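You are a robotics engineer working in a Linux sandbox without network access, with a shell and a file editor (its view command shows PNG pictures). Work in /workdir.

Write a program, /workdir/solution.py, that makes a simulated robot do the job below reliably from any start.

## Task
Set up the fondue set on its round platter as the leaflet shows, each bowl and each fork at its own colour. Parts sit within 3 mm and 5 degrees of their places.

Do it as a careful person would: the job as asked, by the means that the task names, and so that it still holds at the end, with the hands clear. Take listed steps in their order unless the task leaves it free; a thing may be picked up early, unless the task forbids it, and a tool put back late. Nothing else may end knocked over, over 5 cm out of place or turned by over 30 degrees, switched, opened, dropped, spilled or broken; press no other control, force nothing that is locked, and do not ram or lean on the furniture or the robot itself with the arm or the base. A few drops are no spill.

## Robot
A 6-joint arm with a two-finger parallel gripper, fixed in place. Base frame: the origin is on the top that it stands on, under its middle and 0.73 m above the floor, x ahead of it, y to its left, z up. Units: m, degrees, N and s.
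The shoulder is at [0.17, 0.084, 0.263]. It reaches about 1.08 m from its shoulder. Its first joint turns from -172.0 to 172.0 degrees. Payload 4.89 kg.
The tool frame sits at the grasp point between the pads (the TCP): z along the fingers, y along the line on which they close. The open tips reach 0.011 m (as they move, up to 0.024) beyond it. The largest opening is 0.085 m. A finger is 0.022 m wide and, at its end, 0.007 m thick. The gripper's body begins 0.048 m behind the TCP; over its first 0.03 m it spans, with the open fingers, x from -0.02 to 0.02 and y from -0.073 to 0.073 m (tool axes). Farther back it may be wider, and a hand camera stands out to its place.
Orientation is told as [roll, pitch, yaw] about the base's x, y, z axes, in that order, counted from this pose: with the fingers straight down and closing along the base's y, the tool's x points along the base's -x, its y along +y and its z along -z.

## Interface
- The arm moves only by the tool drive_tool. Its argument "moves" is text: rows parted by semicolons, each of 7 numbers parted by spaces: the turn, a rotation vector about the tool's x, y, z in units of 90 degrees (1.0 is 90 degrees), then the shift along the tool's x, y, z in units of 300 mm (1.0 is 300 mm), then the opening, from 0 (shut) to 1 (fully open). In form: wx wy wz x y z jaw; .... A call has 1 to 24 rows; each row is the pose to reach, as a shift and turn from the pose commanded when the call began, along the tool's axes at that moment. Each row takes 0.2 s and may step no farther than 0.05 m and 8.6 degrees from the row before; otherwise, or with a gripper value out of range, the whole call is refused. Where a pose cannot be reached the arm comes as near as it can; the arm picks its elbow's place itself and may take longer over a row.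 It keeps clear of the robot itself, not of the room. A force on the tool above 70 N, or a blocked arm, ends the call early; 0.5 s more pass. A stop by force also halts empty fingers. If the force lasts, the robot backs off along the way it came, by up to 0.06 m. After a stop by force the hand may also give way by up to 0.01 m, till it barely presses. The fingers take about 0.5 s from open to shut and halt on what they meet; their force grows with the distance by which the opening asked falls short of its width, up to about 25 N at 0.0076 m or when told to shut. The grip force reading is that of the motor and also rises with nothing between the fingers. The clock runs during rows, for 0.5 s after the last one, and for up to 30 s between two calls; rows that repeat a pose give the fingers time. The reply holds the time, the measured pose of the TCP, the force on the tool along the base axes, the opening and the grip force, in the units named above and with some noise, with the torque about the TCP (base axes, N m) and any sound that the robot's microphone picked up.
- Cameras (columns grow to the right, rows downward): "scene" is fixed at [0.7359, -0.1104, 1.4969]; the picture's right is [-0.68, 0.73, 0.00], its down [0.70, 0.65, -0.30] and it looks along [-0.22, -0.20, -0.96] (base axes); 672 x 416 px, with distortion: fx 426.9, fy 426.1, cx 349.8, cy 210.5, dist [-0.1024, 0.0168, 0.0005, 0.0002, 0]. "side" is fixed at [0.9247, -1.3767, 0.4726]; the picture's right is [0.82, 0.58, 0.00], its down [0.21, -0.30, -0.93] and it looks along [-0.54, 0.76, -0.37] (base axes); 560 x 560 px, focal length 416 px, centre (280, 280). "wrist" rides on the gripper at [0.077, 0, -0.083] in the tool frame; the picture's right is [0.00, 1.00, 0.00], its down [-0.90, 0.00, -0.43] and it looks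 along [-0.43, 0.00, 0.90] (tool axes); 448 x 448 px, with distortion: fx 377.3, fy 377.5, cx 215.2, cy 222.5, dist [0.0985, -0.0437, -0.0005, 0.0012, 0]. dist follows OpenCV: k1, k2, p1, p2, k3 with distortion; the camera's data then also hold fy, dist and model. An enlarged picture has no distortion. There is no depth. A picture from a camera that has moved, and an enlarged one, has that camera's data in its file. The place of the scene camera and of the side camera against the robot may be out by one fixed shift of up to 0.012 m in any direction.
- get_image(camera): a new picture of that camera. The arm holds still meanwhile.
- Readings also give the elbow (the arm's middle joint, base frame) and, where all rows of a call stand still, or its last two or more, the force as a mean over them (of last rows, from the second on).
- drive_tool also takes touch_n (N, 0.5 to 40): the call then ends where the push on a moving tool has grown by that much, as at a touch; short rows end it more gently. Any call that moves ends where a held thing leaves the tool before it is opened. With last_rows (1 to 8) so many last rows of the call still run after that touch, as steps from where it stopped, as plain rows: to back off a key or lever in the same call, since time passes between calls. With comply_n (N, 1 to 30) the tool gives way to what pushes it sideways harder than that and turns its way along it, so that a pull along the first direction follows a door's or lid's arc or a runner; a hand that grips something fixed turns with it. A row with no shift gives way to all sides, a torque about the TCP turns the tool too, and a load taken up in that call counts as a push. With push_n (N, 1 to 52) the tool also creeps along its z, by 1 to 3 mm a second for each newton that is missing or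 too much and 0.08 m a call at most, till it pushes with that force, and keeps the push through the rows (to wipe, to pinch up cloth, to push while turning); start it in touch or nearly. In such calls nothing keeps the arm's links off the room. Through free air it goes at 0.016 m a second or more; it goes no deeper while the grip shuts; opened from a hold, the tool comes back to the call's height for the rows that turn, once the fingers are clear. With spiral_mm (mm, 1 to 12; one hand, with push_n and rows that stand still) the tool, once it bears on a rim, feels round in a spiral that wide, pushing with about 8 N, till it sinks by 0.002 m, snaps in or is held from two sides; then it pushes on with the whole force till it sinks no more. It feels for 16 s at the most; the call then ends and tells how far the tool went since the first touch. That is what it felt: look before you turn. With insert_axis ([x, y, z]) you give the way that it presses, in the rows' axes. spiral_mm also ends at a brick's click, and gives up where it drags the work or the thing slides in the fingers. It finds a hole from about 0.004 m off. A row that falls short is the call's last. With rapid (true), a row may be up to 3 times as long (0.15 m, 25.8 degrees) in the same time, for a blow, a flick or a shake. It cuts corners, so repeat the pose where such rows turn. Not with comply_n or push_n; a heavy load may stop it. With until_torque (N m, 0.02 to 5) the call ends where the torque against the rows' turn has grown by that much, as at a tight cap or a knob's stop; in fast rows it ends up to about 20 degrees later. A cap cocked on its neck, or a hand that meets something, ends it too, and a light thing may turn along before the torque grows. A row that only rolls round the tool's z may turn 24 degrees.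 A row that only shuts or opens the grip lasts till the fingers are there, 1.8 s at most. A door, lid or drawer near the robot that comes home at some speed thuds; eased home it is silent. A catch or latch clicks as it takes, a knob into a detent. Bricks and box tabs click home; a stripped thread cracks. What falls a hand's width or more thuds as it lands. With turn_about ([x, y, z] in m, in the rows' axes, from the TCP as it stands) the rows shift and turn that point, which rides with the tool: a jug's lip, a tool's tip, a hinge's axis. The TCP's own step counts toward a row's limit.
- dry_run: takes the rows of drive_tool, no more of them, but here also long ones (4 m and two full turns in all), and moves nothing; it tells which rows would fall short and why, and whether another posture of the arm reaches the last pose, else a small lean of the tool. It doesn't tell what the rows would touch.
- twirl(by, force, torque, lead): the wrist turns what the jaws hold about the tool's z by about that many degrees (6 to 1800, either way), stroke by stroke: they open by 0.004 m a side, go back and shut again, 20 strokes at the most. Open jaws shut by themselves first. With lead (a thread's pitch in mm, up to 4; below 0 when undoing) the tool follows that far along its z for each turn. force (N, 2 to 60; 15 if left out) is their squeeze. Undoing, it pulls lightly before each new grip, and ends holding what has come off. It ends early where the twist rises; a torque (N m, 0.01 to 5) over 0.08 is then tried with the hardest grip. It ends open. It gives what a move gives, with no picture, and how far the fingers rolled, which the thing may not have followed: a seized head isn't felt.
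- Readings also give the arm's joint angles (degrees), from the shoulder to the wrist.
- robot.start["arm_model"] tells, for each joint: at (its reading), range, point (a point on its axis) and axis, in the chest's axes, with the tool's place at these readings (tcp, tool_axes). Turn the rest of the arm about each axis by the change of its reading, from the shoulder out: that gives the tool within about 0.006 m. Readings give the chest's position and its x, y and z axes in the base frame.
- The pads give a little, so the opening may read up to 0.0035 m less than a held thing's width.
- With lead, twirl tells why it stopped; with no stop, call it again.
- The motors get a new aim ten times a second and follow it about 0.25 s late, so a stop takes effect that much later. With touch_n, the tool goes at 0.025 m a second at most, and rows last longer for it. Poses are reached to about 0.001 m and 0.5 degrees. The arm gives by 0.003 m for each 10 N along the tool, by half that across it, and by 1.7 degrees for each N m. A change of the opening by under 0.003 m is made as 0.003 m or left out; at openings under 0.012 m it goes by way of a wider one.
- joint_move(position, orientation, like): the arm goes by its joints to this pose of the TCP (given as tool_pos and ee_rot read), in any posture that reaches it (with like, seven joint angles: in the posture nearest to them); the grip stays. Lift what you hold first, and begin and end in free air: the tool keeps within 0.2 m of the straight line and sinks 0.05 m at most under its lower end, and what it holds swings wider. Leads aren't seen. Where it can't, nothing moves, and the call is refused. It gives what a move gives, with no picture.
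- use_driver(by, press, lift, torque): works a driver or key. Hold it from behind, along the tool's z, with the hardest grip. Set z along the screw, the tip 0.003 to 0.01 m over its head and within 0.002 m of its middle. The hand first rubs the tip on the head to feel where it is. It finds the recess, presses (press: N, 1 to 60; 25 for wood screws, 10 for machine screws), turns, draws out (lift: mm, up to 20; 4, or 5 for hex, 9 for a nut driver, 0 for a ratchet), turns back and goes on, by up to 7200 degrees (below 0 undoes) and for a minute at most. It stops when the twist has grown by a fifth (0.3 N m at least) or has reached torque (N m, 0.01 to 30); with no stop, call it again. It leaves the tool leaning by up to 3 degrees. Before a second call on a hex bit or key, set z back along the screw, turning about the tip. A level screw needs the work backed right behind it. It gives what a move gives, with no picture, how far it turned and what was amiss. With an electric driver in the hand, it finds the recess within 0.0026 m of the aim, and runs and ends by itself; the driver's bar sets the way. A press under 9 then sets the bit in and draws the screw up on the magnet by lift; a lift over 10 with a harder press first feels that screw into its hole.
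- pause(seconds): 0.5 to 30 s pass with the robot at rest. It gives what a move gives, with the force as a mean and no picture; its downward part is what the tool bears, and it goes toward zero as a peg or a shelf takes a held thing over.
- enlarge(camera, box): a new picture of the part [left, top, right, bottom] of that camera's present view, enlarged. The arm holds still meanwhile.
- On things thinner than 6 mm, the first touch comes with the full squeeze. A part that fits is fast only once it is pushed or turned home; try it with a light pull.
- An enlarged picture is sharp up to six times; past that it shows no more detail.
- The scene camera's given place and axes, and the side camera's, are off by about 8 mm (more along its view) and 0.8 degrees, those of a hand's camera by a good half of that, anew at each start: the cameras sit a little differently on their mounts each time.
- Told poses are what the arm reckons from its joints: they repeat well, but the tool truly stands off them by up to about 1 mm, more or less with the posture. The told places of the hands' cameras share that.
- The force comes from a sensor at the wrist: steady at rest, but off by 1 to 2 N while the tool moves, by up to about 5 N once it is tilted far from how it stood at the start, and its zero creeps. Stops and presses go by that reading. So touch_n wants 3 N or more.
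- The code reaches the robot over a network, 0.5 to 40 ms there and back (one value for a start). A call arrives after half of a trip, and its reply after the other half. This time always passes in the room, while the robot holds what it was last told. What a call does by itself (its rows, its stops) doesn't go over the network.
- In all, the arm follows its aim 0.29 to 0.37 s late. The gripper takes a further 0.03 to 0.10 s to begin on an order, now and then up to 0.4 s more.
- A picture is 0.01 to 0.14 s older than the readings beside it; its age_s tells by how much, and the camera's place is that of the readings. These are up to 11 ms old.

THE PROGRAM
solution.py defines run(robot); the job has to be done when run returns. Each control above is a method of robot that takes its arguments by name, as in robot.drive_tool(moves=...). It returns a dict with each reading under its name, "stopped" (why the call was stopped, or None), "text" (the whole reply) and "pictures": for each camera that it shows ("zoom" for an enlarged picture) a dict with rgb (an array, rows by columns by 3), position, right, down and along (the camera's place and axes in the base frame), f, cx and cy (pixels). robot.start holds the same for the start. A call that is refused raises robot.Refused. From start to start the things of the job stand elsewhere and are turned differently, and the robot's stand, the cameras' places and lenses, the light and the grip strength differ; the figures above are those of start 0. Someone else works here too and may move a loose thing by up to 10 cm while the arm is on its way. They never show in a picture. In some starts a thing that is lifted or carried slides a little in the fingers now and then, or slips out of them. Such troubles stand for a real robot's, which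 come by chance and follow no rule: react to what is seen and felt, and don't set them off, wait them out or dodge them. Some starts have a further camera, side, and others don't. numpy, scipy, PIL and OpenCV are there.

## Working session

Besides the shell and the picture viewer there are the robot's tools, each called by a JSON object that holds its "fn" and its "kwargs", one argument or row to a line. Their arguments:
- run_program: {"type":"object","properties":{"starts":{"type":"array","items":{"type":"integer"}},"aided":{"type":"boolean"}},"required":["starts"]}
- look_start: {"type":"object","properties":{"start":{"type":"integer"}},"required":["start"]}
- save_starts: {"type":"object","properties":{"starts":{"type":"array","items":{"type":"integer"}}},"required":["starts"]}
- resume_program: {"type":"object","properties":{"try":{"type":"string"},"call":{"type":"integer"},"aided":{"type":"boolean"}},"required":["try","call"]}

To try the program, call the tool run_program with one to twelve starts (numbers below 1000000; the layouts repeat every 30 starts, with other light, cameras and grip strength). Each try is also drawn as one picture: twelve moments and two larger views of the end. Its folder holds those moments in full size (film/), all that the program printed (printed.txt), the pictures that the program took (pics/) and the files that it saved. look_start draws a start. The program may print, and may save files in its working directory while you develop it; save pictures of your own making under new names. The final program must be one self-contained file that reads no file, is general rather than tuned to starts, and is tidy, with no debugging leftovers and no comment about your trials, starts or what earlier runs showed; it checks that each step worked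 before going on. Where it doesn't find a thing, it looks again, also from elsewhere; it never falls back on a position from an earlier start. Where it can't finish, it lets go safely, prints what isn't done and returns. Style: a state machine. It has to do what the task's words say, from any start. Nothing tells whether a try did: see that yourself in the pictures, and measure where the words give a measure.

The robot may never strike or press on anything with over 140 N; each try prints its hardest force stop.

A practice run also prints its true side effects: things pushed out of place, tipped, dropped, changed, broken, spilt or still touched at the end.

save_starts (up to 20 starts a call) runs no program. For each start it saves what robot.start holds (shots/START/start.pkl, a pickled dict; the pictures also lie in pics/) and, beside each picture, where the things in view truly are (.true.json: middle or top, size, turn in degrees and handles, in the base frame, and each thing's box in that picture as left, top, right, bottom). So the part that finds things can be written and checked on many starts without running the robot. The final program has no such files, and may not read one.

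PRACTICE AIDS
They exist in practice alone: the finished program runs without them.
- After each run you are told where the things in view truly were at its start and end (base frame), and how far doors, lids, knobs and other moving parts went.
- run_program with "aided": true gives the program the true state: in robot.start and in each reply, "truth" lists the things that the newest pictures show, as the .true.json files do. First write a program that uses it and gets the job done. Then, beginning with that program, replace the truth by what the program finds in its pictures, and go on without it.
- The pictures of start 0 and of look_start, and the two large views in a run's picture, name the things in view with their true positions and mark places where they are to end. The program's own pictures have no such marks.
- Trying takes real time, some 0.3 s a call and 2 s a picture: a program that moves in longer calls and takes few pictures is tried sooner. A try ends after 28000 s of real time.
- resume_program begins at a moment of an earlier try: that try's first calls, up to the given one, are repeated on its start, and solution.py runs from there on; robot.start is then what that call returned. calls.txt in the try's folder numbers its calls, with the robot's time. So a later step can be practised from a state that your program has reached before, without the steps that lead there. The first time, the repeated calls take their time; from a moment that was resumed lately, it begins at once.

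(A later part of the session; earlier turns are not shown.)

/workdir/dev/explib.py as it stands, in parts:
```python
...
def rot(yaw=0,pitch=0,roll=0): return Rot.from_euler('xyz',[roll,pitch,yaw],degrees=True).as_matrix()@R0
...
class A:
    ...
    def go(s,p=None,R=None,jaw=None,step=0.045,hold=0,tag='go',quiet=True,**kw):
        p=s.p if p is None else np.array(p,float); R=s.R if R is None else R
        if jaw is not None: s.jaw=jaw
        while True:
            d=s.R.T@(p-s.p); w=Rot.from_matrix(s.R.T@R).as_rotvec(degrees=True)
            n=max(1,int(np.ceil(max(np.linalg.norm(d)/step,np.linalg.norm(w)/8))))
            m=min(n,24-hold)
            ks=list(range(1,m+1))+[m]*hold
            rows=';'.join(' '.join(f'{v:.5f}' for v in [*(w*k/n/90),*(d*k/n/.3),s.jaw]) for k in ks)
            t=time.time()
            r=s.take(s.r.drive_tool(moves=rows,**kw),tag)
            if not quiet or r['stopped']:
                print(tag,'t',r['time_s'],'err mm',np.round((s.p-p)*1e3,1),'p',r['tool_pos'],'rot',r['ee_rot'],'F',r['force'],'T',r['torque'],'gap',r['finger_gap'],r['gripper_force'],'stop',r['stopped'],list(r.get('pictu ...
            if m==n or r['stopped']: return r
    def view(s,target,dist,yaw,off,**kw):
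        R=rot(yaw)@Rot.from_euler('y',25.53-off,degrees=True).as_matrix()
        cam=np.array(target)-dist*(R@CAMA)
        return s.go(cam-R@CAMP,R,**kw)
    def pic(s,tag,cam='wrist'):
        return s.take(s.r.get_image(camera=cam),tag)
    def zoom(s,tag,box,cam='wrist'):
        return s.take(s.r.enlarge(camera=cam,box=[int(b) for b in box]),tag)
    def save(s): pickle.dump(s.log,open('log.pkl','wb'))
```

View /workdir/tmp/a.png

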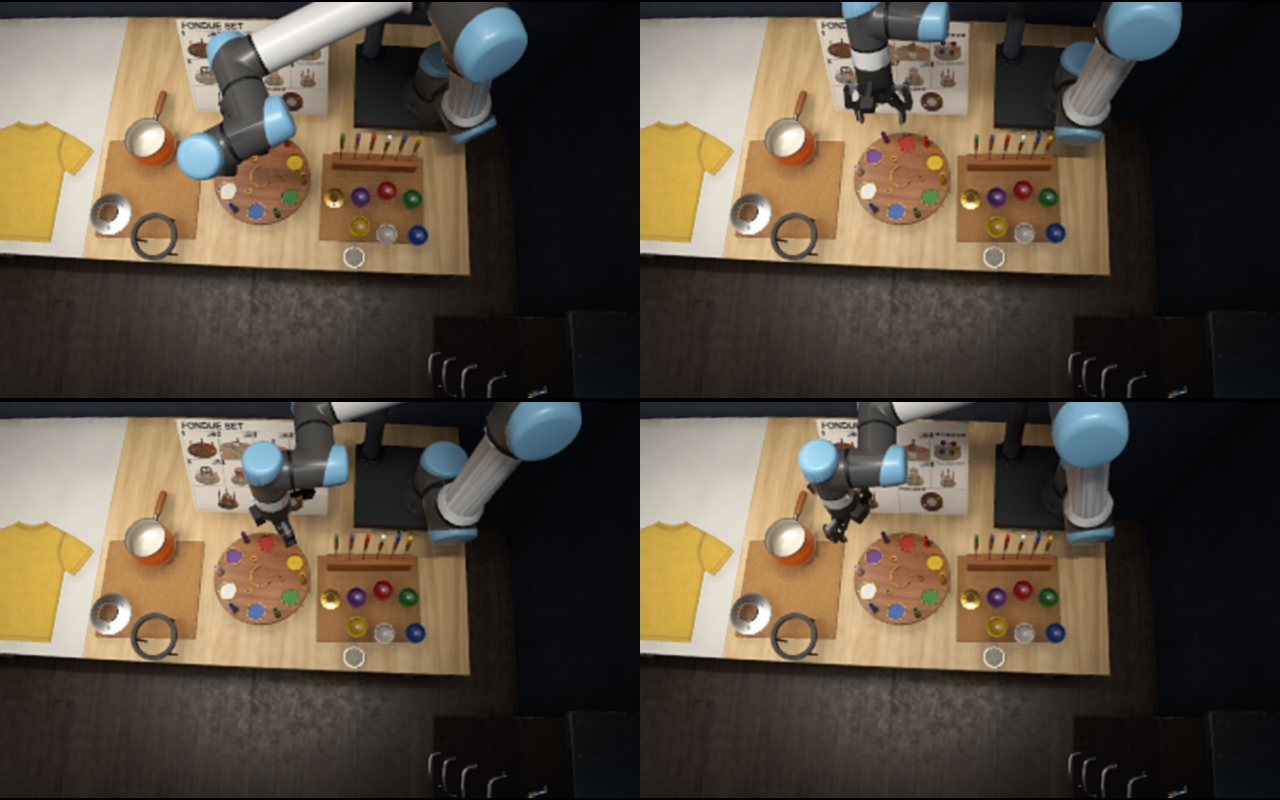

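View /workdir/tmp/b.png

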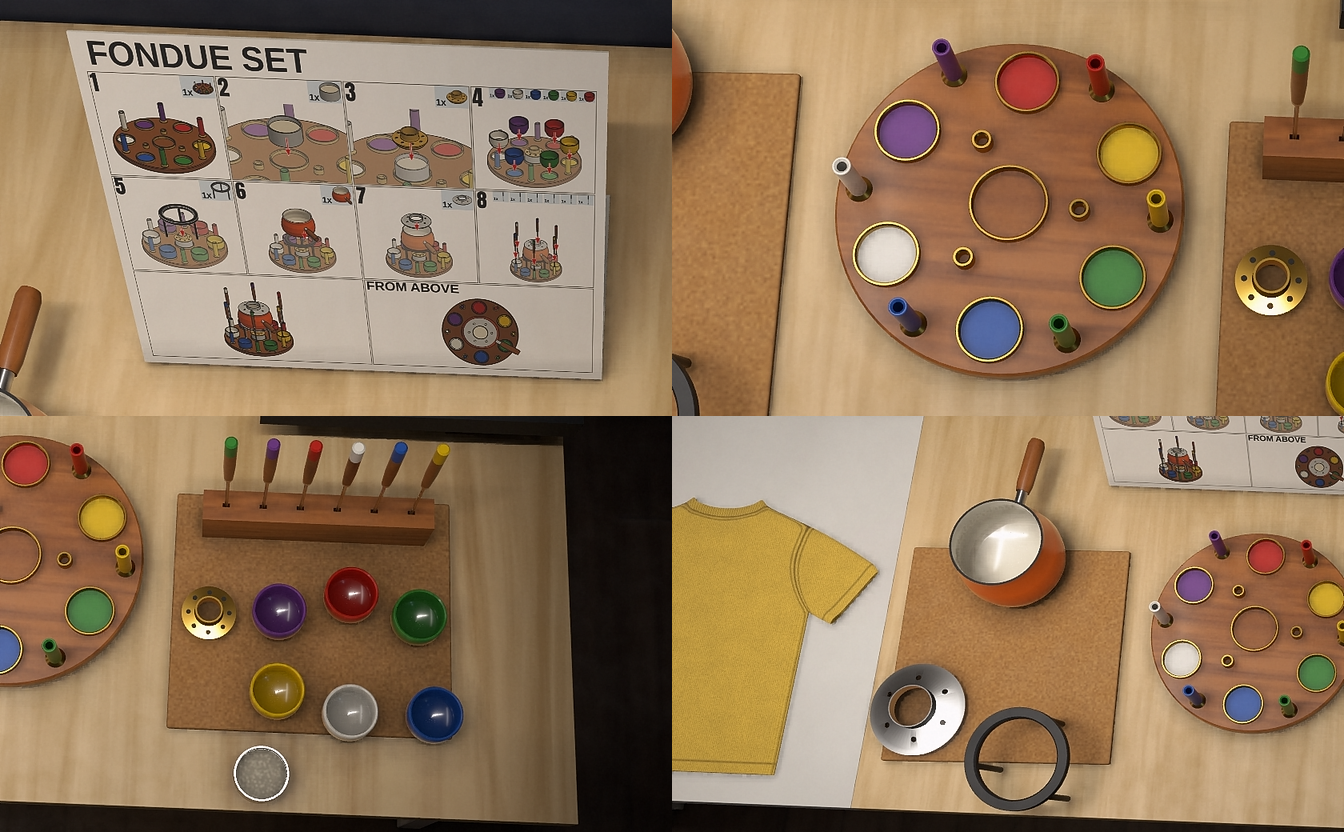

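```bash
cd /workdir; ls runs/007_start5/pics; cat > dev/mont.py <<'E'
import cv2,numpy as np,pickle,sys
def mont(ims,out,cols=4,scale=1,labels=None):
    h=max(i.shape[0] for i in ims); w=max(i.shape[1] for i in ims)
    rows=-(-len(ims)//cols); M=np.zeros((rows*h,cols*w,3),np.uint8)
    for k,i in enumerate(ims):
        i=np.ascontiguousarray(i).copy()
        if i.ndim==2: i=np.dstack([i]*3)
        if labels: cv2.putText(i,str(labels[k]),(4,16),0,.55,(0,255,255),1,cv2.LINE_AA)
        M[k//cols*h:k//cols*h+i.shape[0],k%cols*w:k%cols*w+i.shape[1]]=i
    if scale!=1: M=cv2.resize(M,None,fx=scale,fy=scale,interpolation=cv2.INTER_AREA if scale<1 else cv2.INTER_CUBIC)
    cv2.imwrite(out,M[...,::-1])
def pics(run):
    L=pickle.load(open(f'runs/{run}/log.pkl','rb'))
    return {t:list(r['pictures'].values())[0] for t,r in L if r.get('pictures') and t!='start'}
if __name__=='__main__':
    P=pics(sys.argv[1]); tags=sys.argv[4:] or list(P)
    mont([P[t]['rgb'] for t in tags],sys.argv[2],int(sys.argv[3]),labels=tags)
E
python3 -c "
import sys; sys.path.insert(0,'dev')
from mont import *
mont([pics(f'007_start{s}')['s']['rgb'] for s in (5,8)],'tmp/a.png',2)
"; python3 dev/mont.py 006_start5 tmp/b.png 3 plat0_0 plat-180_30 platz0_0 platz-180_0 platz-180_2 platz-180_3
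```

```text
000_scene.json
000_scene.png
000_side.json
000_side.png
000_wrist.json
000_wrist.png
025_zoom.json
025_zoom.png
```

View /workdir/tmp/a.png

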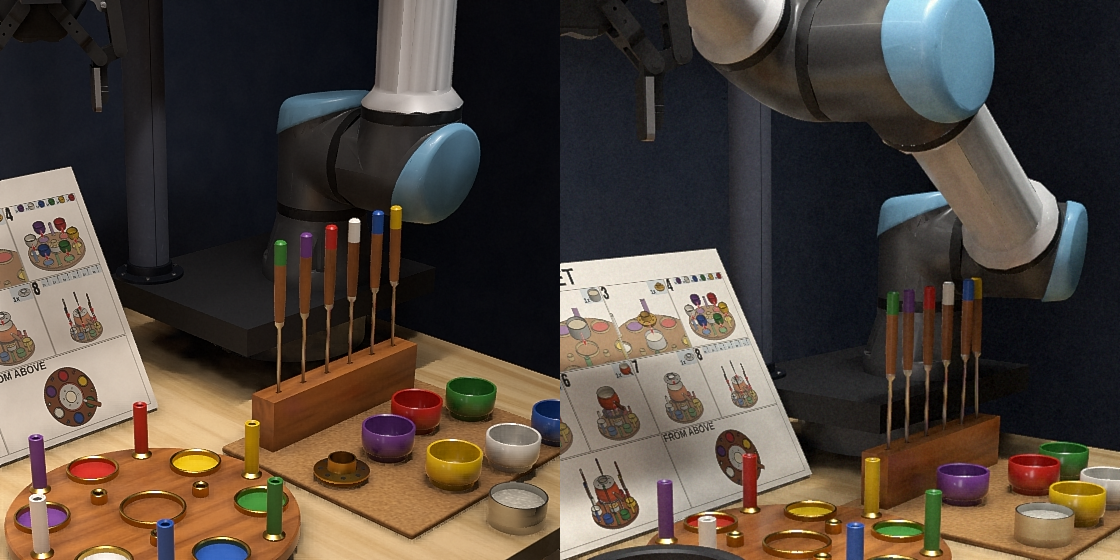

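View /workdir/tmp/b.png

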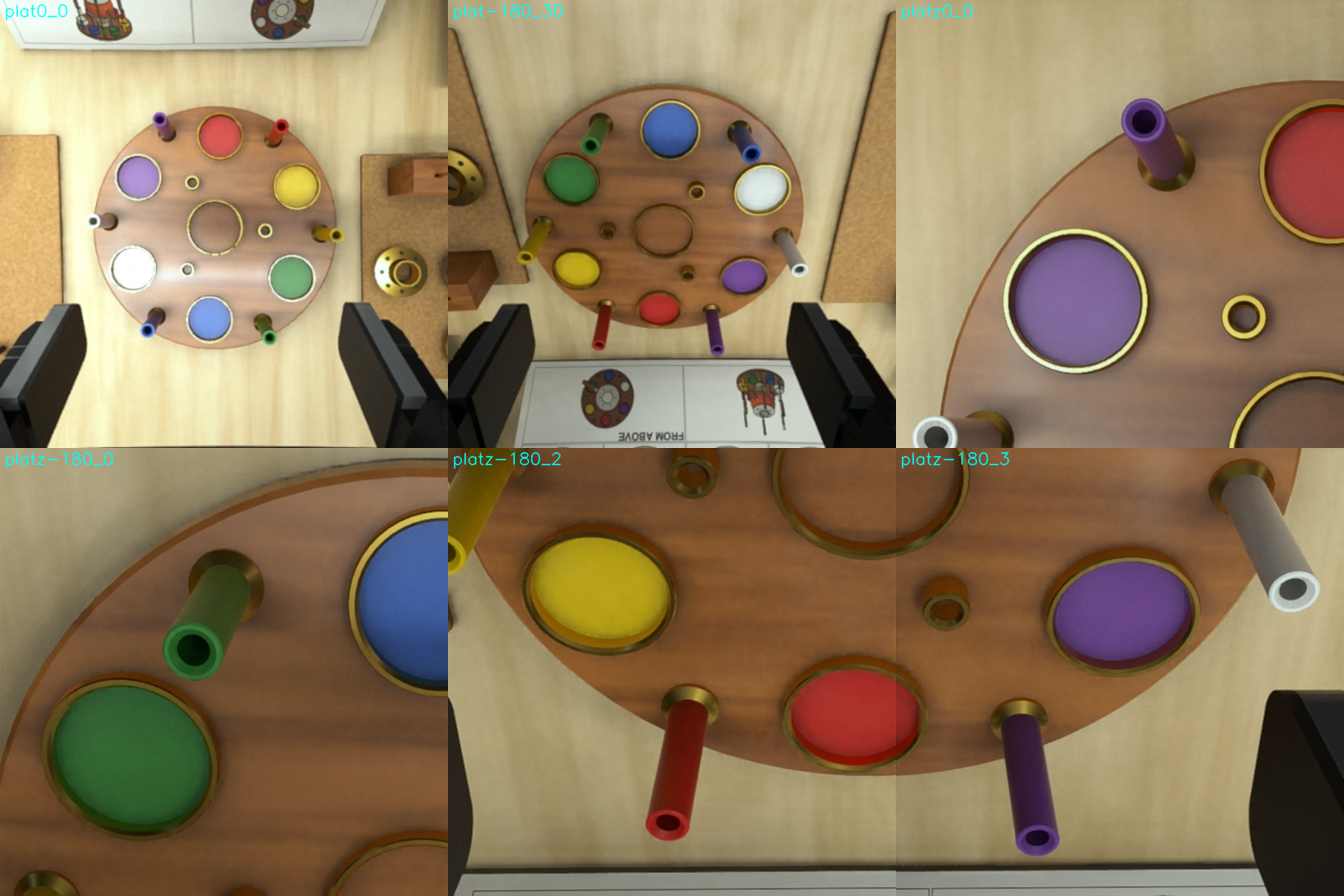

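```bash
cd /workdir; cat dev/explib.py > solution.py; cat >> solution.py <<'E'
def run(robot):
    a=A(robot)
    def T(n): return [t for t in a.last['truth'] if t['name'].startswith(n)][0]
    def forks(): return {t['name'][0]:(t['centre'][:2],t['tilt'],t['yaw']) for t in a.last['truth'] if 'fork' in t['name'] and t['name'][0] in 'yg'}
    a.go([0.45,0.0,0.40])
    a.view([0.32,-0.14,0.03],0.5,0,0); a.pic('tray')
    a.view([0.30,-0.14,0.1],0.45,-180,45); a.pic('tray45')
    R=rot(0,28)
    a.go([0.42,-0.15,0.3],R)
    a.go([0.352,-0.15,0.09],R,jaw=0,hold=3,quiet=False)
    a.zoom('side0',(230,100,450,320),'side')
    a.go([0.350,-0.15,0.04],R,quiet=False)
    a.go([0.350,-0.15,0.0],R,touch_n=4,quiet=False)
    a.go(a.p+[0,0,-0.004],hold=3,quiet=False)
    print(forks())
    for k in range(4):
        a.go(a.p+[0.028,0,-0.003],R,step=0.005,quiet=False); print(forks())
    a.go(a.p+[0,0,0.1],quiet=False); print(forks())
    a.go(a.p+[0,0,0.25],jaw=1)
    r_,z=(0.83,0.40)
    prev=forks()
    for j in np.arange(-62,-101,-3):
        u=np.radians(j)
        a.go(np.array([0.06,0,z])+r_*np.array([np.cos(u),np.sin(u),0])+0.134*np.array([-np.sin(u),np.cos(u),0]),rot(-30))
        if forks()!=prev: print(a.last['joint angles'][:2],forks()); break
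    a.zoom('side1',(180,100,400,320),'side')
    a.save()
E
```

```text
(no output)
```

{"fn": "run_program", "kwargs": {
  "starts": [1],
  "aided": true
}}

```text
start 1: the program ran to its end; ended at 29 s after 22 calls; force stops 0; side effects: none; picture: runs/008_start1/film.png
truly, at the start (base frame, m): fondue platter middle [0.266, -0.47, 0.041], turned 90.0 degrees; spirit burner middle [0.385, -0.264, 0.023], turned 89.0 degrees; burner top middle [0.298, -0.263, 0.02], turned 89.0 degrees; iron pot stand middle [0.457, -0.727, 0.049], turned -102.0 degrees; fondue pot middle [0.111, -0.835, 0.05], turned 166.0 degrees; splash ring middle [0.369, -0.926, 0.022], turned 71.0 degrees; red sauce bowl middle [0.3, -0.111, 0.026], turned 89.0 degrees; red fondue fork middle [0.192, -0.167, 0.123], turned 89.0 degrees; yellow sauce bowl middle [0.387, -0.188, 0.026], turned 89.0 degrees; yellow fondue fork middle [0.194, -0.047, 0.123], turned 89.0 degrees; green sauce bowl middle [0.267, -0.017, 0.026], turned -152.0 degrees; green fondue fork middle [0.19, -0.247, 0.123], turned 89.0 degrees; blue sauce bowl middle [0.417, -0.02, 0.026], turned -137.0 degrees; blue fondue fork middle [0.193, -0.087, 0.123], turned 89.0 degrees; white sauce bowl middle [0.388, -0.112, 0.026], turned 89.0 degrees; white fondue fork middle [0.192, -0.127, 0.123], turned 89.0 degrees
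truly, at the end (base frame, m): fondue platter middle [0.266, -0.47, 0.041], turned 90.0 degrees; spirit burner middle [0.385, -0.264, 0.023], turned 89.0 degrees; burner top middle [0.298, -0.263, 0.02], turned 89.0 degrees; iron pot stand middle [0.457, -0.727, 0.049], turned -102.0 degrees; fondue pot middle [0.111, -0.835, 0.05], turned 166.0 degrees; splash ring middle [0.369, -0.926, 0.022], turned 71.0 degrees; red sauce bowl middle [0.3, -0.111, 0.026], turned 89.0 degrees; red fondue fork middle [0.192, -0.167, 0.123], turned 89.0 degrees; yellow sauce bowl middle [0.387, -0.188, 0.026], turned 89.0 degrees; yellow fondue fork middle [0.193, -0.052, 0.123], turned 89.0 degrees; green sauce bowl middle [0.267, -0.017, 0.026], turned -152.0 degrees; green fondue fork middle [0.191, -0.247, 0.123], turned 89.0 degrees; blue sauce bowl middle [0.417, -0.02, 0.026], turned -137.0 degrees; blue fondue fork middle [0.194, -0.087, 0.123], turned 89.0 degrees; white sauce bowl middle [0.388, -0.112, 0.026], turned 89.0 degrees; white fondue fork middle [0.193, -0.127, 0.123], turned 89.0 degrees
go t 11.2 err mm [151.6   6.7 265.2] p [0.5036, -0.1433, 0.3552] rot [9.4, -17.4, 156.0] F [-0.3, 0.1, 0.5] T [-0.01, -0.05, 0.0] gap 0.0 22.0 stop None [] 1.1s
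go t 12.0 err mm [152.3   6.  315.3] p [0.5023, -0.144, 0.3553] rot [9.4, -17.4, 156.0] F [-0.2, 0.4, 0.6] T [-0.05, -0.08, 0.02] gap 0.0 21.5 stop None [] 0.8s
go t 12.8 err mm [151.9   4.9 353.4] p [0.5019, -0.1451, 0.3534] rot [9.4, -17.4, 156.0] F [0.3, 0.1, 0.9] T [-0.02, 0.01, 0.02] gap 0.0 21.6 stop None [] 0.8s
go t 14.2 err mm [ 0.1  0.2 -0.1] p [0.502, -0.1449, 0.3493] rot [9.4, -17.4, 156.0] F [0.1, -0.2, 0.8] T [0.02, -0.02, 0.0] gap 0.0 21.8 stop None [] 1.1s
{'y': ([0.194, -0.047], 0, 89.0), 'g': ([0.19, -0.247], 0, 89.0)}
go t 15.0 err mm [-28.5  -1.2   3. ] p [0.5015, -0.1461, 0.3493] rot [9.4, -17.4, 155.5] F [-0.2, 0.0, 0.6] T [0.0, -0.05, 0.01] gap 0.0 21.0 stop None [] 0.9s
{'y': ([0.194, -0.047], 0, 89.0), 'g': ([0.19, -0.247], 0, 89.0)}
go t 15.9 err mm [-29.4  -0.4   2.8] p [0.5001, -0.1465, 0.3491] rot [9.4, -16.9, 155.5] F [0.2, 0.1, 0.8] T [-0.01, 0.0, 0.02] gap 0.0 21.8 stop None [] 0.7s
{'y': ([0.194, -0.047], 0, 89.0), 'g': ([0.19, -0.247], 0, 89.0)}
go t 16.7 err mm [-28.1  -1.2   3.1] p [0.5, -0.1477, 0.3492] rot [9.4, -16.9, 155.0] F [0.0, -0.1, 0.5] T [0.03, -0.02, -0.01] gap 0.0 21.6 stop None [] 0.7s
{'y': ([0.194, -0.047], 0, 89.0), 'g': ([0.19, -0.247], 0, 89.0)}
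go t 17.5 err mm [-28.6  -1.    2.9] p [0.4994, -0.1487, 0.3491] rot [9.4, -16.9, 155.0] F [0.5, 0.0, 0.5] T [0.0, 0.04, -0.01] gap 0.0 22.3 stop None [] 0.7s
{'y': ([0.194, -0.047], 0, 89.0), 'g': ([0.19, -0.247], 0, 89.0)}
go t 18.7 err mm [0.  0.4 0.6] p [0.4994, -0.1483, 0.4497] rot [9.4, -16.8, 155.0] F [0.0, 0.0, 0.1] T [-0.02, 0.0, -0.01] gap 0.0 22.1 stop None [] 0.9s
{'y': ([0.194, -0.047], 0, 89.0), 'g': ([0.19, -0.247], 0, 89.0)}
[-70.2, 61.6] {'y': ([0.193, -0.052], 3, 89.0), 'g': ([0.191, -0.247], 0, 89.0)}
```

```bash
cd /workdir; cat > dev/explib.py <<'E'
import numpy as np, cv2, pickle, time
from scipy.spatial.transform import Rotation as Rot
R0=np.diag([-1.,1,-1])
DOWN=np.array([0,0,-1.])
def rot(yaw=0,pitch=0,roll=0): return Rot.from_euler('xyz',[roll,pitch,yaw],degrees=True).as_matrix()@R0
def ori(yaw,lean=0,toward=0):
    """wrist leans by `lean` toward azimuth `toward`"""
    t=np.radians(toward)
    return Rot.from_rotvec(np.radians(lean)*np.array([-np.sin(t),np.cos(t),0])).as_matrix()@rot(yaw)
def split(R):
    z=R[:,2]; ax=np.cross(DOWN,z); s=np.linalg.norm(ax)
    v=ax/s*np.arctan2(s,DOWN@z) if s>1e-9 else np.zeros(3)
    M=Rot.from_rotvec(-v).as_matrix()@R@R0
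    return v,np.degrees(np.arctan2(M[1,0],M[0,0]))
def wrap(a): return (a+180)%360-180
def ik(p,R):
    z=R[:,2]; W=p-0.242*z-[0.06,0,0.263]
    j1=np.arctan2(W[1],W[0])-np.arcsin(0.134/np.hypot(W[0],W[1]))
    u=np.array([np.cos(j1),np.sin(j1),0]); n=np.array([-u[1],u[0],0])
    a=np.cross(z,n); a/=np.linalg.norm(a)
    W1=W-0.1*a; r,h=W1@u,W1[2]; d=np.hypot(r,h)
    j4=np.arccos(np.clip((d*d-.425**2-.392**2)/(2*.425*.392),-1,1))
    j2=np.arctan2(r,h)-np.arctan2(.392*np.sin(j4),.425+.392*np.cos(j4))
    j5=j2+j4+np.arctan2(a[2],a@u)
    j6=np.arccos(-z@n)
    j7=np.arctan2(R[:,1]@a,-R[:,0]@a)
    b=np.array([0.06,0,0.263])
    return np.degrees([j1,j2,j4,j5,np.pi-j6,j7]),dict(W=W+b,W1=W1+b,F=W1+b-0.127*n,a=a,n=n)
CAMP=np.array([0.077,0,-0.083]); CAMA=np.array([-0.431,0,0.9024])
class A:
    def __init__(s,robot):
        s.r=robot; s.log=[]; s.take(robot.start,'start'); s.jaw=min(1,s.last['finger_gap']/0.085)
    def take(s,r,tag):
        if 'tool_pos' in r:
            s.last=r; s.p=np.array(r['tool_pos']); e=r['ee_rot']; s.R=rot(e[2],e[1],e[0])
        s.log.append((tag,r)); return r
    def T(s,n):
        return [t for t in s.last['truth'] if t['name'].startswith(n)][0]
    def go(s,p=None,R=None,jaw=None,step=0.045,hold=0,tag='go',quiet=True,**kw):
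        p=s.p if p is None else np.array(p,float); R=s.R if R is None else R
        if jaw is not None: s.jaw=jaw
        while True:
            v0,y0=split(s.R); v1,y1=split(R); q0=ik(s.p,s.R)[0]; q1=ik(p,R)[0]
            y0=q0[0]-q0[5]+wrap(y0-q0[0]+q0[5]); y1=q1[0]-q1[5]+wrap(y1-q1[0]+q1[5])
            ang=abs(y1-y0)+np.degrees(np.linalg.norm(v1-v0))
            n=max(1,int(np.ceil(max(np.linalg.norm(p-s.p)/step,ang/8))))
            m=min(n,24-hold,n if ang<165 else 20)
            rows=[]
            for k in list(range(1,m+1))+[m]*hold:
                f=k/n; Rk=Rot.from_rotvec(v0+f*(v1-v0)).as_matrix()@rot(y0+f*(y1-y0))
                rows.append(' '.join(f'{v:.5f}' for v in [*Rot.from_matrix(s.R.T@Rk).as_rotvec(degrees=True)/90,*(s.R.T@(p-s.p)*f/.3),s.jaw]))
            t=time.time()
            r=s.take(s.r.drive_tool(moves=';'.join(rows),**kw),tag)
            if not quiet or r['stopped']:
                print(tag,'t',r['time_s'],'p',r['tool_pos'],'rot',r['ee_rot'],'F',r['force'],'T',r['torque'],'gap',r['finger_gap'],r['gripper_force'],'stop',r['stopped'])
            if m==n or r['stopped']: return r
    def view(s,target,dist,yaw,off,**kw):
        R=rot(yaw)@Rot.from_euler('y',25.53-off,degrees=True).as_matrix()
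        cam=np.array(target)-dist*(R@CAMA)
        return s.go(cam-R@CAMP,R,**kw)
    def pic(s,tag,cam='wrist'):
        return s.take(s.r.get_image(camera=cam),tag)
    def zoom(s,tag,box,cam='wrist'):
        return s.take(s.r.enlarge(camera=cam,box=[int(b) for b in box]),tag)
    def zoomat(s,tag,X,size,cam='wrist'):
        c=s.r.start['pictures'][cam]
        if cam=='wrist':
            pos=s.p+s.R@CAMP; M=np.array([[0,1,0],[-.9024,0,-.431],CAMA])@s.R.T
        else: pos=c['position']; M=np.array([c['right'],c['down'],c['along']])
        v=M@(np.array(X)-pos); u=c['f']*v[:2]/v[2]+[c['cx'],c['cy']]; h=c['f']*size/2/v[2]
        H,W=c['rgb'].shape[:2]
        return s.zoom(tag,np.clip([u[0]-h,u[1]-h,u[0]+h,u[1]+h],0,[W,H,W,H]),cam)
    def save(s): pickle.dump(s.log,open('log.pkl','wb'))
E
python3 -c "
import sys; sys.path.insert(0,'dev')
from explib import *
L=pickle.load(open('runs/006_start5/log.pkl','rb'))
for t,r in L:
    if 'tool_pos' in r:
        e=r['ee_rot']; q=ik(np.array(r['tool_pos']),rot(e[2],e[1],e[0]))[0]
        print(np.round(q,1),r['joint angles'])
"
```

```text
[ 11.   14.6  88.2 102.9  90.   11. ] [10.9, 14.9, 0.0, 87.9, 102.8, 90.0, 10.9]
[-17.7  -9.8 102.8  92.9  90.  -17.7] [-17.7, -9.9, 0.0, 102.8, 93.0, 90.0, -17.6]
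[-64.5  15.9  85.4  89.7 112.9 -62.2] [-64.5, 15.9, 0.0, 85.4, 89.7, 112.8, -62.1]
[-80.5  23.7  71.3  69.8  85.8   8.7] [-80.5, 23.7, 0.0, 71.4, 69.9, 85.8, 8.6]
[-93.6   0.  106.1 104.2  64.6  85.7] [-93.6, 0.0, 0.0, 106.1, 104.1, 64.6, 85.7]
[-64.8  18.   92.7 108.7  94.  115.5] [-64.8, 18.0, 0.0, 92.8, 108.8, 94.0, 115.5]
[-65.8   0.6 114.6 118.   94.1  54. ] [-65.8, 0.6, 0.0, 114.6, 118.0, 94.0, 54.0]
[-81.7  -4.4 117.  111.9  89.8 -21.6] [-81.7, -4.4, 0.0, 116.9, 111.8, 89.8, -21.6]
[-88.    3.7 109.  112.4  90.6 -88. ] [-88.0, 3.7, 0.0, 109.0, 112.5, 90.6, -88.0]
[ -83.9   15.2   95.6  111.5   90.1 -143.9] [-83.9, 15.1, 0.0, 95.6, 111.6, 90.1, -143.9]
[ -65.7    8.5  121.8  145.8  110.7 -128.5] [-65.8, 8.5, 0.0, 121.8, 145.8, 110.6, -128.6]
```

```bash
cd /workdir; python3 - <<'E'
s=open('solution.py').read()
open('solution.py','w').write(open('dev/explib.py').read()+s[s.index('def run(robot)'):].replace("a.go([0.42,-0.15,0.3],R)","a.go([0.45,-0.15,0.35],R)"))
E
```

```text
(no output)
```

{"fn": "run_program", "kwargs": {
  "starts": [1],
  "aided": true
}}

```text
start 1: the program ran to its end; ended at 49 s after 33 calls; force stops 0; side effects: none; picture: runs/009_start1/film.png
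truly, at the start (base frame, m): fondue platter middle [0.266, -0.47, 0.041], turned 90.0 degrees; spirit burner middle [0.385, -0.264, 0.023], turned 89.0 degrees; burner top middle [0.298, -0.263, 0.02], turned 89.0 degrees; iron pot stand middle [0.457, -0.727, 0.049], turned -102.0 degrees; fondue pot middle [0.111, -0.835, 0.05], turned 166.0 degrees; splash ring middle [0.369, -0.926, 0.022], turned 71.0 degrees; red sauce bowl middle [0.3, -0.111, 0.026], turned 89.0 degrees; red fondue fork middle [0.192, -0.167, 0.123], turned 89.0 degrees; yellow sauce bowl middle [0.387, -0.188, 0.026], turned 89.0 degrees; yellow fondue fork middle [0.194, -0.047, 0.123], turned 89.0 degrees; green sauce bowl middle [0.267, -0.017, 0.026], turned -152.0 degrees; green fondue fork middle [0.19, -0.247, 0.123], turned 89.0 degrees; blue sauce bowl middle [0.417, -0.02, 0.026], turned -137.0 degrees; blue fondue fork middle [0.193, -0.087, 0.123], turned 89.0 degrees; white sauce bowl middle [0.388, -0.112, 0.026], turned 89.0 degrees; white fondue fork middle [0.192, -0.127, 0.123], turned 89.0 degrees
truly, at the end (base frame, m): fondue platter middle [0.266, -0.47, 0.041], turned 90.0 degrees; spirit burner middle [0.438, -0.265, 0.023], turned 91.0 degrees; burner top middle [0.351, -0.264, 0.02], turned 89.0 degrees; iron pot stand middle [0.457, -0.727, 0.049], turned -102.0 degrees; fondue pot middle [0.111, -0.835, 0.05], turned 166.0 degrees; splash ring middle [0.369, -0.926, 0.022], turned 71.0 degrees; red sauce bowl middle [0.355, -0.112, 0.026], turned 91.0 degrees; red fondue fork middle [0.268, -0.173, 0.123], turned 91.0 degrees; yellow sauce bowl middle [0.455, -0.193, 0.026], turned 82.0 degrees; yellow fondue fork middle [0.271, -0.053, 0.123], turned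 91.0 degrees; green sauce bowl middle [0.321, -0.018, 0.026], turned -150.0 degrees; green fondue fork middle [0.267, -0.249, 0.123], turned 90.0 degrees; blue sauce bowl middle [0.471, -0.02, 0.026], turned -135.0 degrees; blue fondue fork middle [0.27, -0.089, 0.123], turned 91.0 degrees; white sauce bowl middle [0.473, -0.108, 0.026], turned 101.0 degrees; white fondue fork middle [0.269, -0.134, 0.123], turned 92.0 degrees
go t 17.8 p [0.351, -0.1505, 0.0907] rot [-0.1, 28.2, -0.1] F [0.4, -0.1, 0.9] T [-0.01, -0.03, -0.02] gap 0.0 21.3 stop None
go t 18.8 p [0.3498, -0.1494, 0.0393] rot [0.4, 27.9, 0.5] F [0.5, -0.1, 0.5] T [0.01, 0.02, -0.01] gap 0.0 21.6 stop None
go t 20.0 p [0.3499, -0.1499, 0.0342] rot [0.3, 27.8, 0.5] F [0.1, -0.4, 1.3] T [0.0, -0.08, -0.03] gap 0.0 21.9 stop stopped in row 1: the force on the tool changed by as much as was asked; the commanded pose now lies on the row's line, as far along as the tool got
go t 21.4 p [0.3499, -0.1498, 0.0341] rot [0.3, 28.0, 0.6] F [-2.5, 1.2, 14.9] T [0.06, 0.07, -0.03] gap 0.0 18.0 stop None
{'y': ([0.194, -0.047], 0, 89.0), 'g': ([0.191, -0.247], 0, 89.0)}
go t 23.2 p [0.3752, -0.1496, 0.034] rot [0.0, 29.0, 0.1] F [-16.0, 2.0, 27.1] T [0.04, 0.27, 0.0] gap 0.0 18.5 stop None
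{'y': ([0.194, -0.047], 0, 89.0), 'g': ([0.191, -0.247], 0, 89.0)}
go t 25.0 p [0.4072, -0.1516, 0.0341] rot [-0.2, 27.2, -0.5] F [-5.5, -0.7, 30.9] T [0.02, 0.1, -0.02] gap 0.0 17.6 stop None
{'y': ([0.217, -0.049], 0, 90.0), 'g': ([0.213, -0.249], 0, 90.0)}
go t 26.8 p [0.4333, -0.1514, 0.0338] rot [0.0, 28.6, 0.2] F [-13.4, -0.5, 41.1] T [0.03, 0.33, -0.13] gap 0.0 18.5 stop None
{'y': ([0.242, -0.05], 2, 90.0), 'g': ([0.239, -0.25], 1, 91.0)}
go t 28.6 p [0.4617, -0.1521, 0.0339] rot [-0.3, 27.9, -0.4] F [-14.2, -2.5, 49.8] T [-0.02, 0.34, -0.1] gap 0.0 18.0 stop None
{'y': ([0.271, -0.053], 3, 91.0), 'g': ([0.267, -0.249], 1, 90.0)}
go t 29.9 p [0.4606, -0.1506, 0.1194] rot [0.0, 26.9, -0.2] F [-0.2, -0.2, 0.7] T [0.02, -0.07, -0.05] gap 0.0 21.4 stop None
{'y': ([0.271, -0.053], 3, 91.0), 'g': ([0.267, -0.249], 1, 90.0)}
```

```bash
cd /workdir; python3 -c "
import pickle
L=pickle.load(open('runs/009_start1/log.pkl','rb'))
for tag,r in L[6:18]:
    T={t['name']:t['centre'][:2] for t in r.get('truth',[])}
    print(tag,r.get('time_s'),r.get('tool_pos'),[T.get(k) for k in ['green fondue fork','burner top','blue sauce bowl','red sauce bowl','yellow sauce bowl','white sauce bowl']], [l for l in r['text'].split('\n') if 'sound' in l or 'heard' in l])
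print(L[13][1]['text'])
"; python3 dev/mont.py 009_start1 tmp/a.png 2
```

```text
tray45 None None [[0.19, -0.247], [0.298, -0.263], [0.417, -0.02], [0.3, -0.111], [0.387, -0.188], [0.388, -0.112]] []
go 13.7 [0.4612, -0.1491, 0.3521] [[0.19, -0.247], [0.298, -0.263], [0.417, -0.02], [0.3, -0.111], [0.387, -0.188], [0.388, -0.112]] []
go 15.2 [0.4503, -0.1492, 0.3501] [[0.19, -0.247], [0.298, -0.263], [0.417, -0.02], [0.3, -0.111], [0.387, -0.188], [0.388, -0.112]] []
go 17.8 [0.351, -0.1505, 0.0907] [[0.19, -0.247], [0.298, -0.263], [0.417, -0.02], [0.3, -0.111], [0.387, -0.188], [0.388, -0.112]] []
side0 None None [[0.19, -0.247], [0.298, -0.263], [0.417, -0.02], [0.3, -0.111], [0.387, -0.188], [0.388, -0.112]] []
go 18.8 [0.3498, -0.1494, 0.0393] [[0.19, -0.247], [0.298, -0.263], [0.417, -0.02], [0.3, -0.111], [0.387, -0.188], [0.388, -0.112]] []
go 20.0 [0.3499, -0.1499, 0.0342] [[0.191, -0.247], [0.298, -0.263], [0.417, -0.02], [0.3, -0.111], [0.387, -0.188], [0.388, -0.112]] []
go 21.4 [0.3499, -0.1498, 0.0341] [[0.191, -0.247], [0.298, -0.263], [0.417, -0.02], [0.3, -0.111], [0.387, -0.188], [0.388, -0.112]] []
go 23.2 [0.3752, -0.1496, 0.034] [[0.191, -0.247], [0.298, -0.263], [0.417, -0.02], [0.3, -0.111], [0.396, -0.191], [0.4, -0.108]] []
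go 25.0 [0.4072, -0.1516, 0.0341] [[0.213, -0.249], [0.315, -0.264], [0.434, -0.021], [0.318, -0.112], [0.417, -0.194], [0.423, -0.108]] []
go 26.8 [0.4333, -0.1514, 0.0338] [[0.239, -0.25], [0.332, -0.264], [0.451, -0.02], [0.335, -0.112], [0.435, -0.193], [0.446, -0.108]] []
go 28.6 [0.4617, -0.1521, 0.0339] [[0.267, -0.249], [0.351, -0.264], [0.471, -0.02], [0.355, -0.112], [0.455, -0.193], [0.473, -0.108]] []
time_s: 21.4
tool_pos: [0.3499, -0.1498, 0.0341]
ee_rot: [0.3, 28.0, 0.6]
force: [-2.5, 1.2, 14.9]
mean force: [-2.63, 0.97, 14.61]
torque: [0.06, 0.07, -0.03]
finger_gap: 0.0
gripper_force: 18.0
joint angles: [-38.5, 24.1, 0.0, 134.4, 135.8, 106.9, -35.5]
elbow: [0.1999, -0.1028, 0.6511]
joints allow a turn about the tool's z of: [210.0, -140.0]
chest position: [-0.0002, -0.0001, 0.2631]
chest axes: [[1.0, 0.0, 0.0002], [0.0, 1.0, -0.0001], [-0.0002, 0.0001, 1.0]]
```

View /workdir/tmp/a.png

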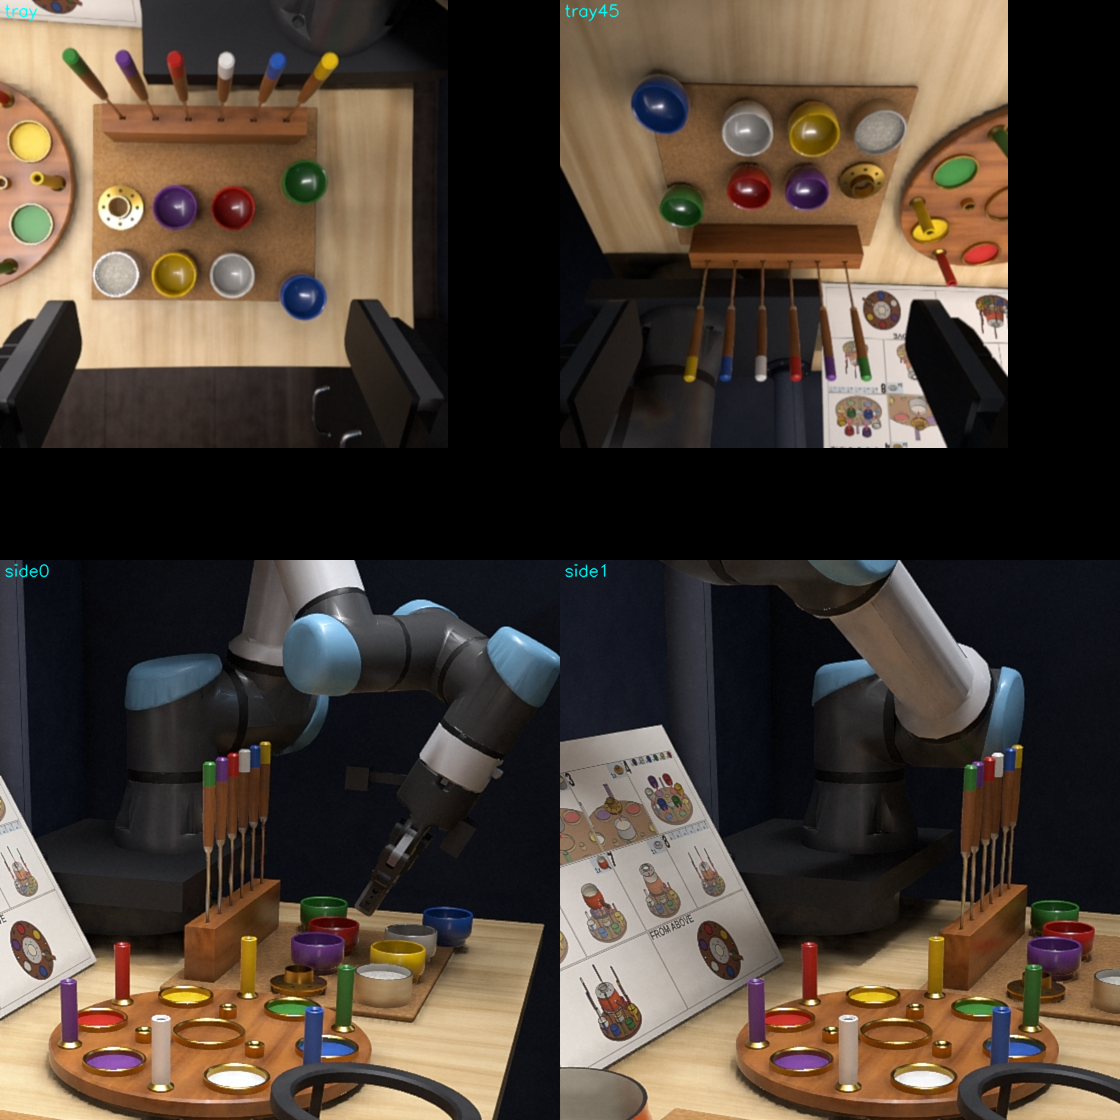

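```bash
cd /workdir
cat dev/explib.py > solution.py; cat >> solution.py <<'E'
def run(robot):
    a=A(robot)
    def forks(): return {t['name'][0]:(t['centre'][:2],t['tilt']) for t in a.last['truth'] if 'fork' in t['name']}
    a.go([0.5,0.0,0.35])
    for yaw,jaw in [(35,1),(35,0.5),(35,0),(-55,1)]:
        a.go([0.62,-0.3,0.2],rot(yaw),jaw=jaw,hold=4)
        a.zoomat(f'grip{yaw}_{jaw}',a.p+[0,0,0.07],0.24,'side')
        if yaw==35: a.pic(f'w{jaw}')
    for xy,R in [((0.344,-0.15),rot(0)),((0.346,-0.072),rot(0)),((0.342,-0.226),rot(0))]:
        a.go([*xy,0.3],R,jaw=0)
        a.go([*xy,0.08],R)
        prev=forks()
        for z in np.arange(0.074,0.034,-0.003):
            for dx in (0.004,-0.004):
                r=a.go([xy[0]+dx,xy[1],z],R)
                if r['stopped']: break
            if r['stopped'] or forks()!=prev: break
        k=ik(a.p,a.R)[1]
        print(xy,'z',a.p[2],'W1',k['W1'].round(3),'F',k['F'].round(3),{c:v for c,v in forks().items() if v!=prev[c]})
        a.go([*xy,0.3],R)
    a.save()
E
```

```text
(no output)
```

{"fn": "run_program", "kwargs": {
  "starts": [1],
  "aided": true
}}

```text
start 1: the program ran to its end; ended at 53 s after 50 calls; force stops 0; side effects: none; picture: runs/010_start1/film.png
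truly, at the start (base frame, m): fondue platter middle [0.266, -0.47, 0.041], turned 90.0 degrees; spirit burner middle [0.385, -0.264, 0.023], turned 89.0 degrees; burner top middle [0.298, -0.263, 0.02], turned 89.0 degrees; iron pot stand middle [0.457, -0.727, 0.049], turned -102.0 degrees; fondue pot middle [0.111, -0.835, 0.05], turned 166.0 degrees; splash ring middle [0.369, -0.926, 0.022], turned 71.0 degrees; red sauce bowl middle [0.3, -0.111, 0.026], turned 89.0 degrees; red fondue fork middle [0.192, -0.167, 0.123], turned 89.0 degrees; yellow sauce bowl middle [0.387, -0.188, 0.026], turned 89.0 degrees; yellow fondue fork middle [0.194, -0.047, 0.123], turned 89.0 degrees; green sauce bowl middle [0.267, -0.017, 0.026], turned -152.0 degrees; green fondue fork middle [0.19, -0.247, 0.123], turned 89.0 degrees; blue sauce bowl middle [0.417, -0.02, 0.026], turned -137.0 degrees; blue fondue fork middle [0.193, -0.087, 0.123], turned 89.0 degrees; white sauce bowl middle [0.388, -0.112, 0.026], turned 89.0 degrees; white fondue fork middle [0.192, -0.127, 0.123], turned 89.0 degrees
truly, at the end (base frame, m): fondue platter middle [0.266, -0.47, 0.041], turned 90.0 degrees; spirit burner middle [0.386, -0.264, 0.023], turned 89.0 degrees; burner top middle [0.298, -0.263, 0.02], turned 89.0 degrees; iron pot stand middle [0.457, -0.727, 0.049], turned -102.0 degrees; fondue pot middle [0.111, -0.835, 0.05], turned 166.0 degrees; splash ring middle [0.369, -0.926, 0.022], turned 71.0 degrees; red sauce bowl middle [0.3, -0.111, 0.026], turned 89.0 degrees; red fondue fork middle [0.191, -0.172, 0.123], turned 88.0 degrees; yellow sauce bowl middle [0.387, -0.188, 0.026], turned 89.0 degrees; yellow fondue fork middle [0.194, -0.047, 0.123], turned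 89.0 degrees; green sauce bowl middle [0.267, -0.017, 0.026], turned -152.0 degrees; green fondue fork middle [0.191, -0.247, 0.123], turned 89.0 degrees; blue sauce bowl middle [0.417, -0.02, 0.026], turned -137.0 degrees; blue fondue fork middle [0.195, -0.082, 0.123], turned 89.0 degrees; white sauce bowl middle [0.39, -0.082, 0.026], turned 89.0 degrees; white fondue fork middle [0.193, -0.127, 0.123], turned 89.0 degrees
go t 25.2 p [0.3412, -0.1507, 0.0754] rot [-0.4, -0.3, 0.3] F [0.2, 0.0, -0.2] T [-0.01, 0.03, 0.0] gap 0.0 20.4 stop stopped in row 1: the arm was blocked (forearm on something outside); the commanded pose is now the measured one
(0.344, -0.15) z 0.0754 W1 [ 0.28  -0.069  0.317] F [ 0.178 -0.146  0.317] {'r': ([0.191, -0.172], 3), 'g': ([0.191, -0.247], 0), 'b': ([0.194, -0.087], 0), 'w': ([0.193, -0.127], 0)}
go t 38.0 p [0.3502, -0.075, 0.0763] rot [-0.1, -0.6, 0.2] F [0.0, -0.2, 0.3] T [0.02, 0.01, -0.01] gap 0.0 19.7 stop stopped in row 1: the arm was blocked (forearm on something outside); the commanded pose is now the measured one
(0.346, -0.072) z 0.0763 W1 [ 0.273 -0.009  0.317] F [ 0.189 -0.104  0.317] {'b': ([0.195, -0.083], 2)}
go t 51.5 p [0.3461, -0.2282, 0.0768] rot [-0.5, -0.5, -0.3] F [0.2, -0.4, -0.1] T [0.07, 0.02, -0.02] gap 0.0 20.3 stop stopped in row 1: the arm was blocked (forearm on something outside); the commanded pose is now the measured one
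(0.342, -0.226) z 0.0768 W1 [ 0.294 -0.139  0.318] F [ 0.184 -0.202  0.318] {}
```

```bash
cd /workdir; python3 dev/mont.py 010_start1 tmp/a.png 3 grip35_1 grip35_0.5 grip35_0 grip-55_1 w0.5 w0
```

```text
(no output)
```

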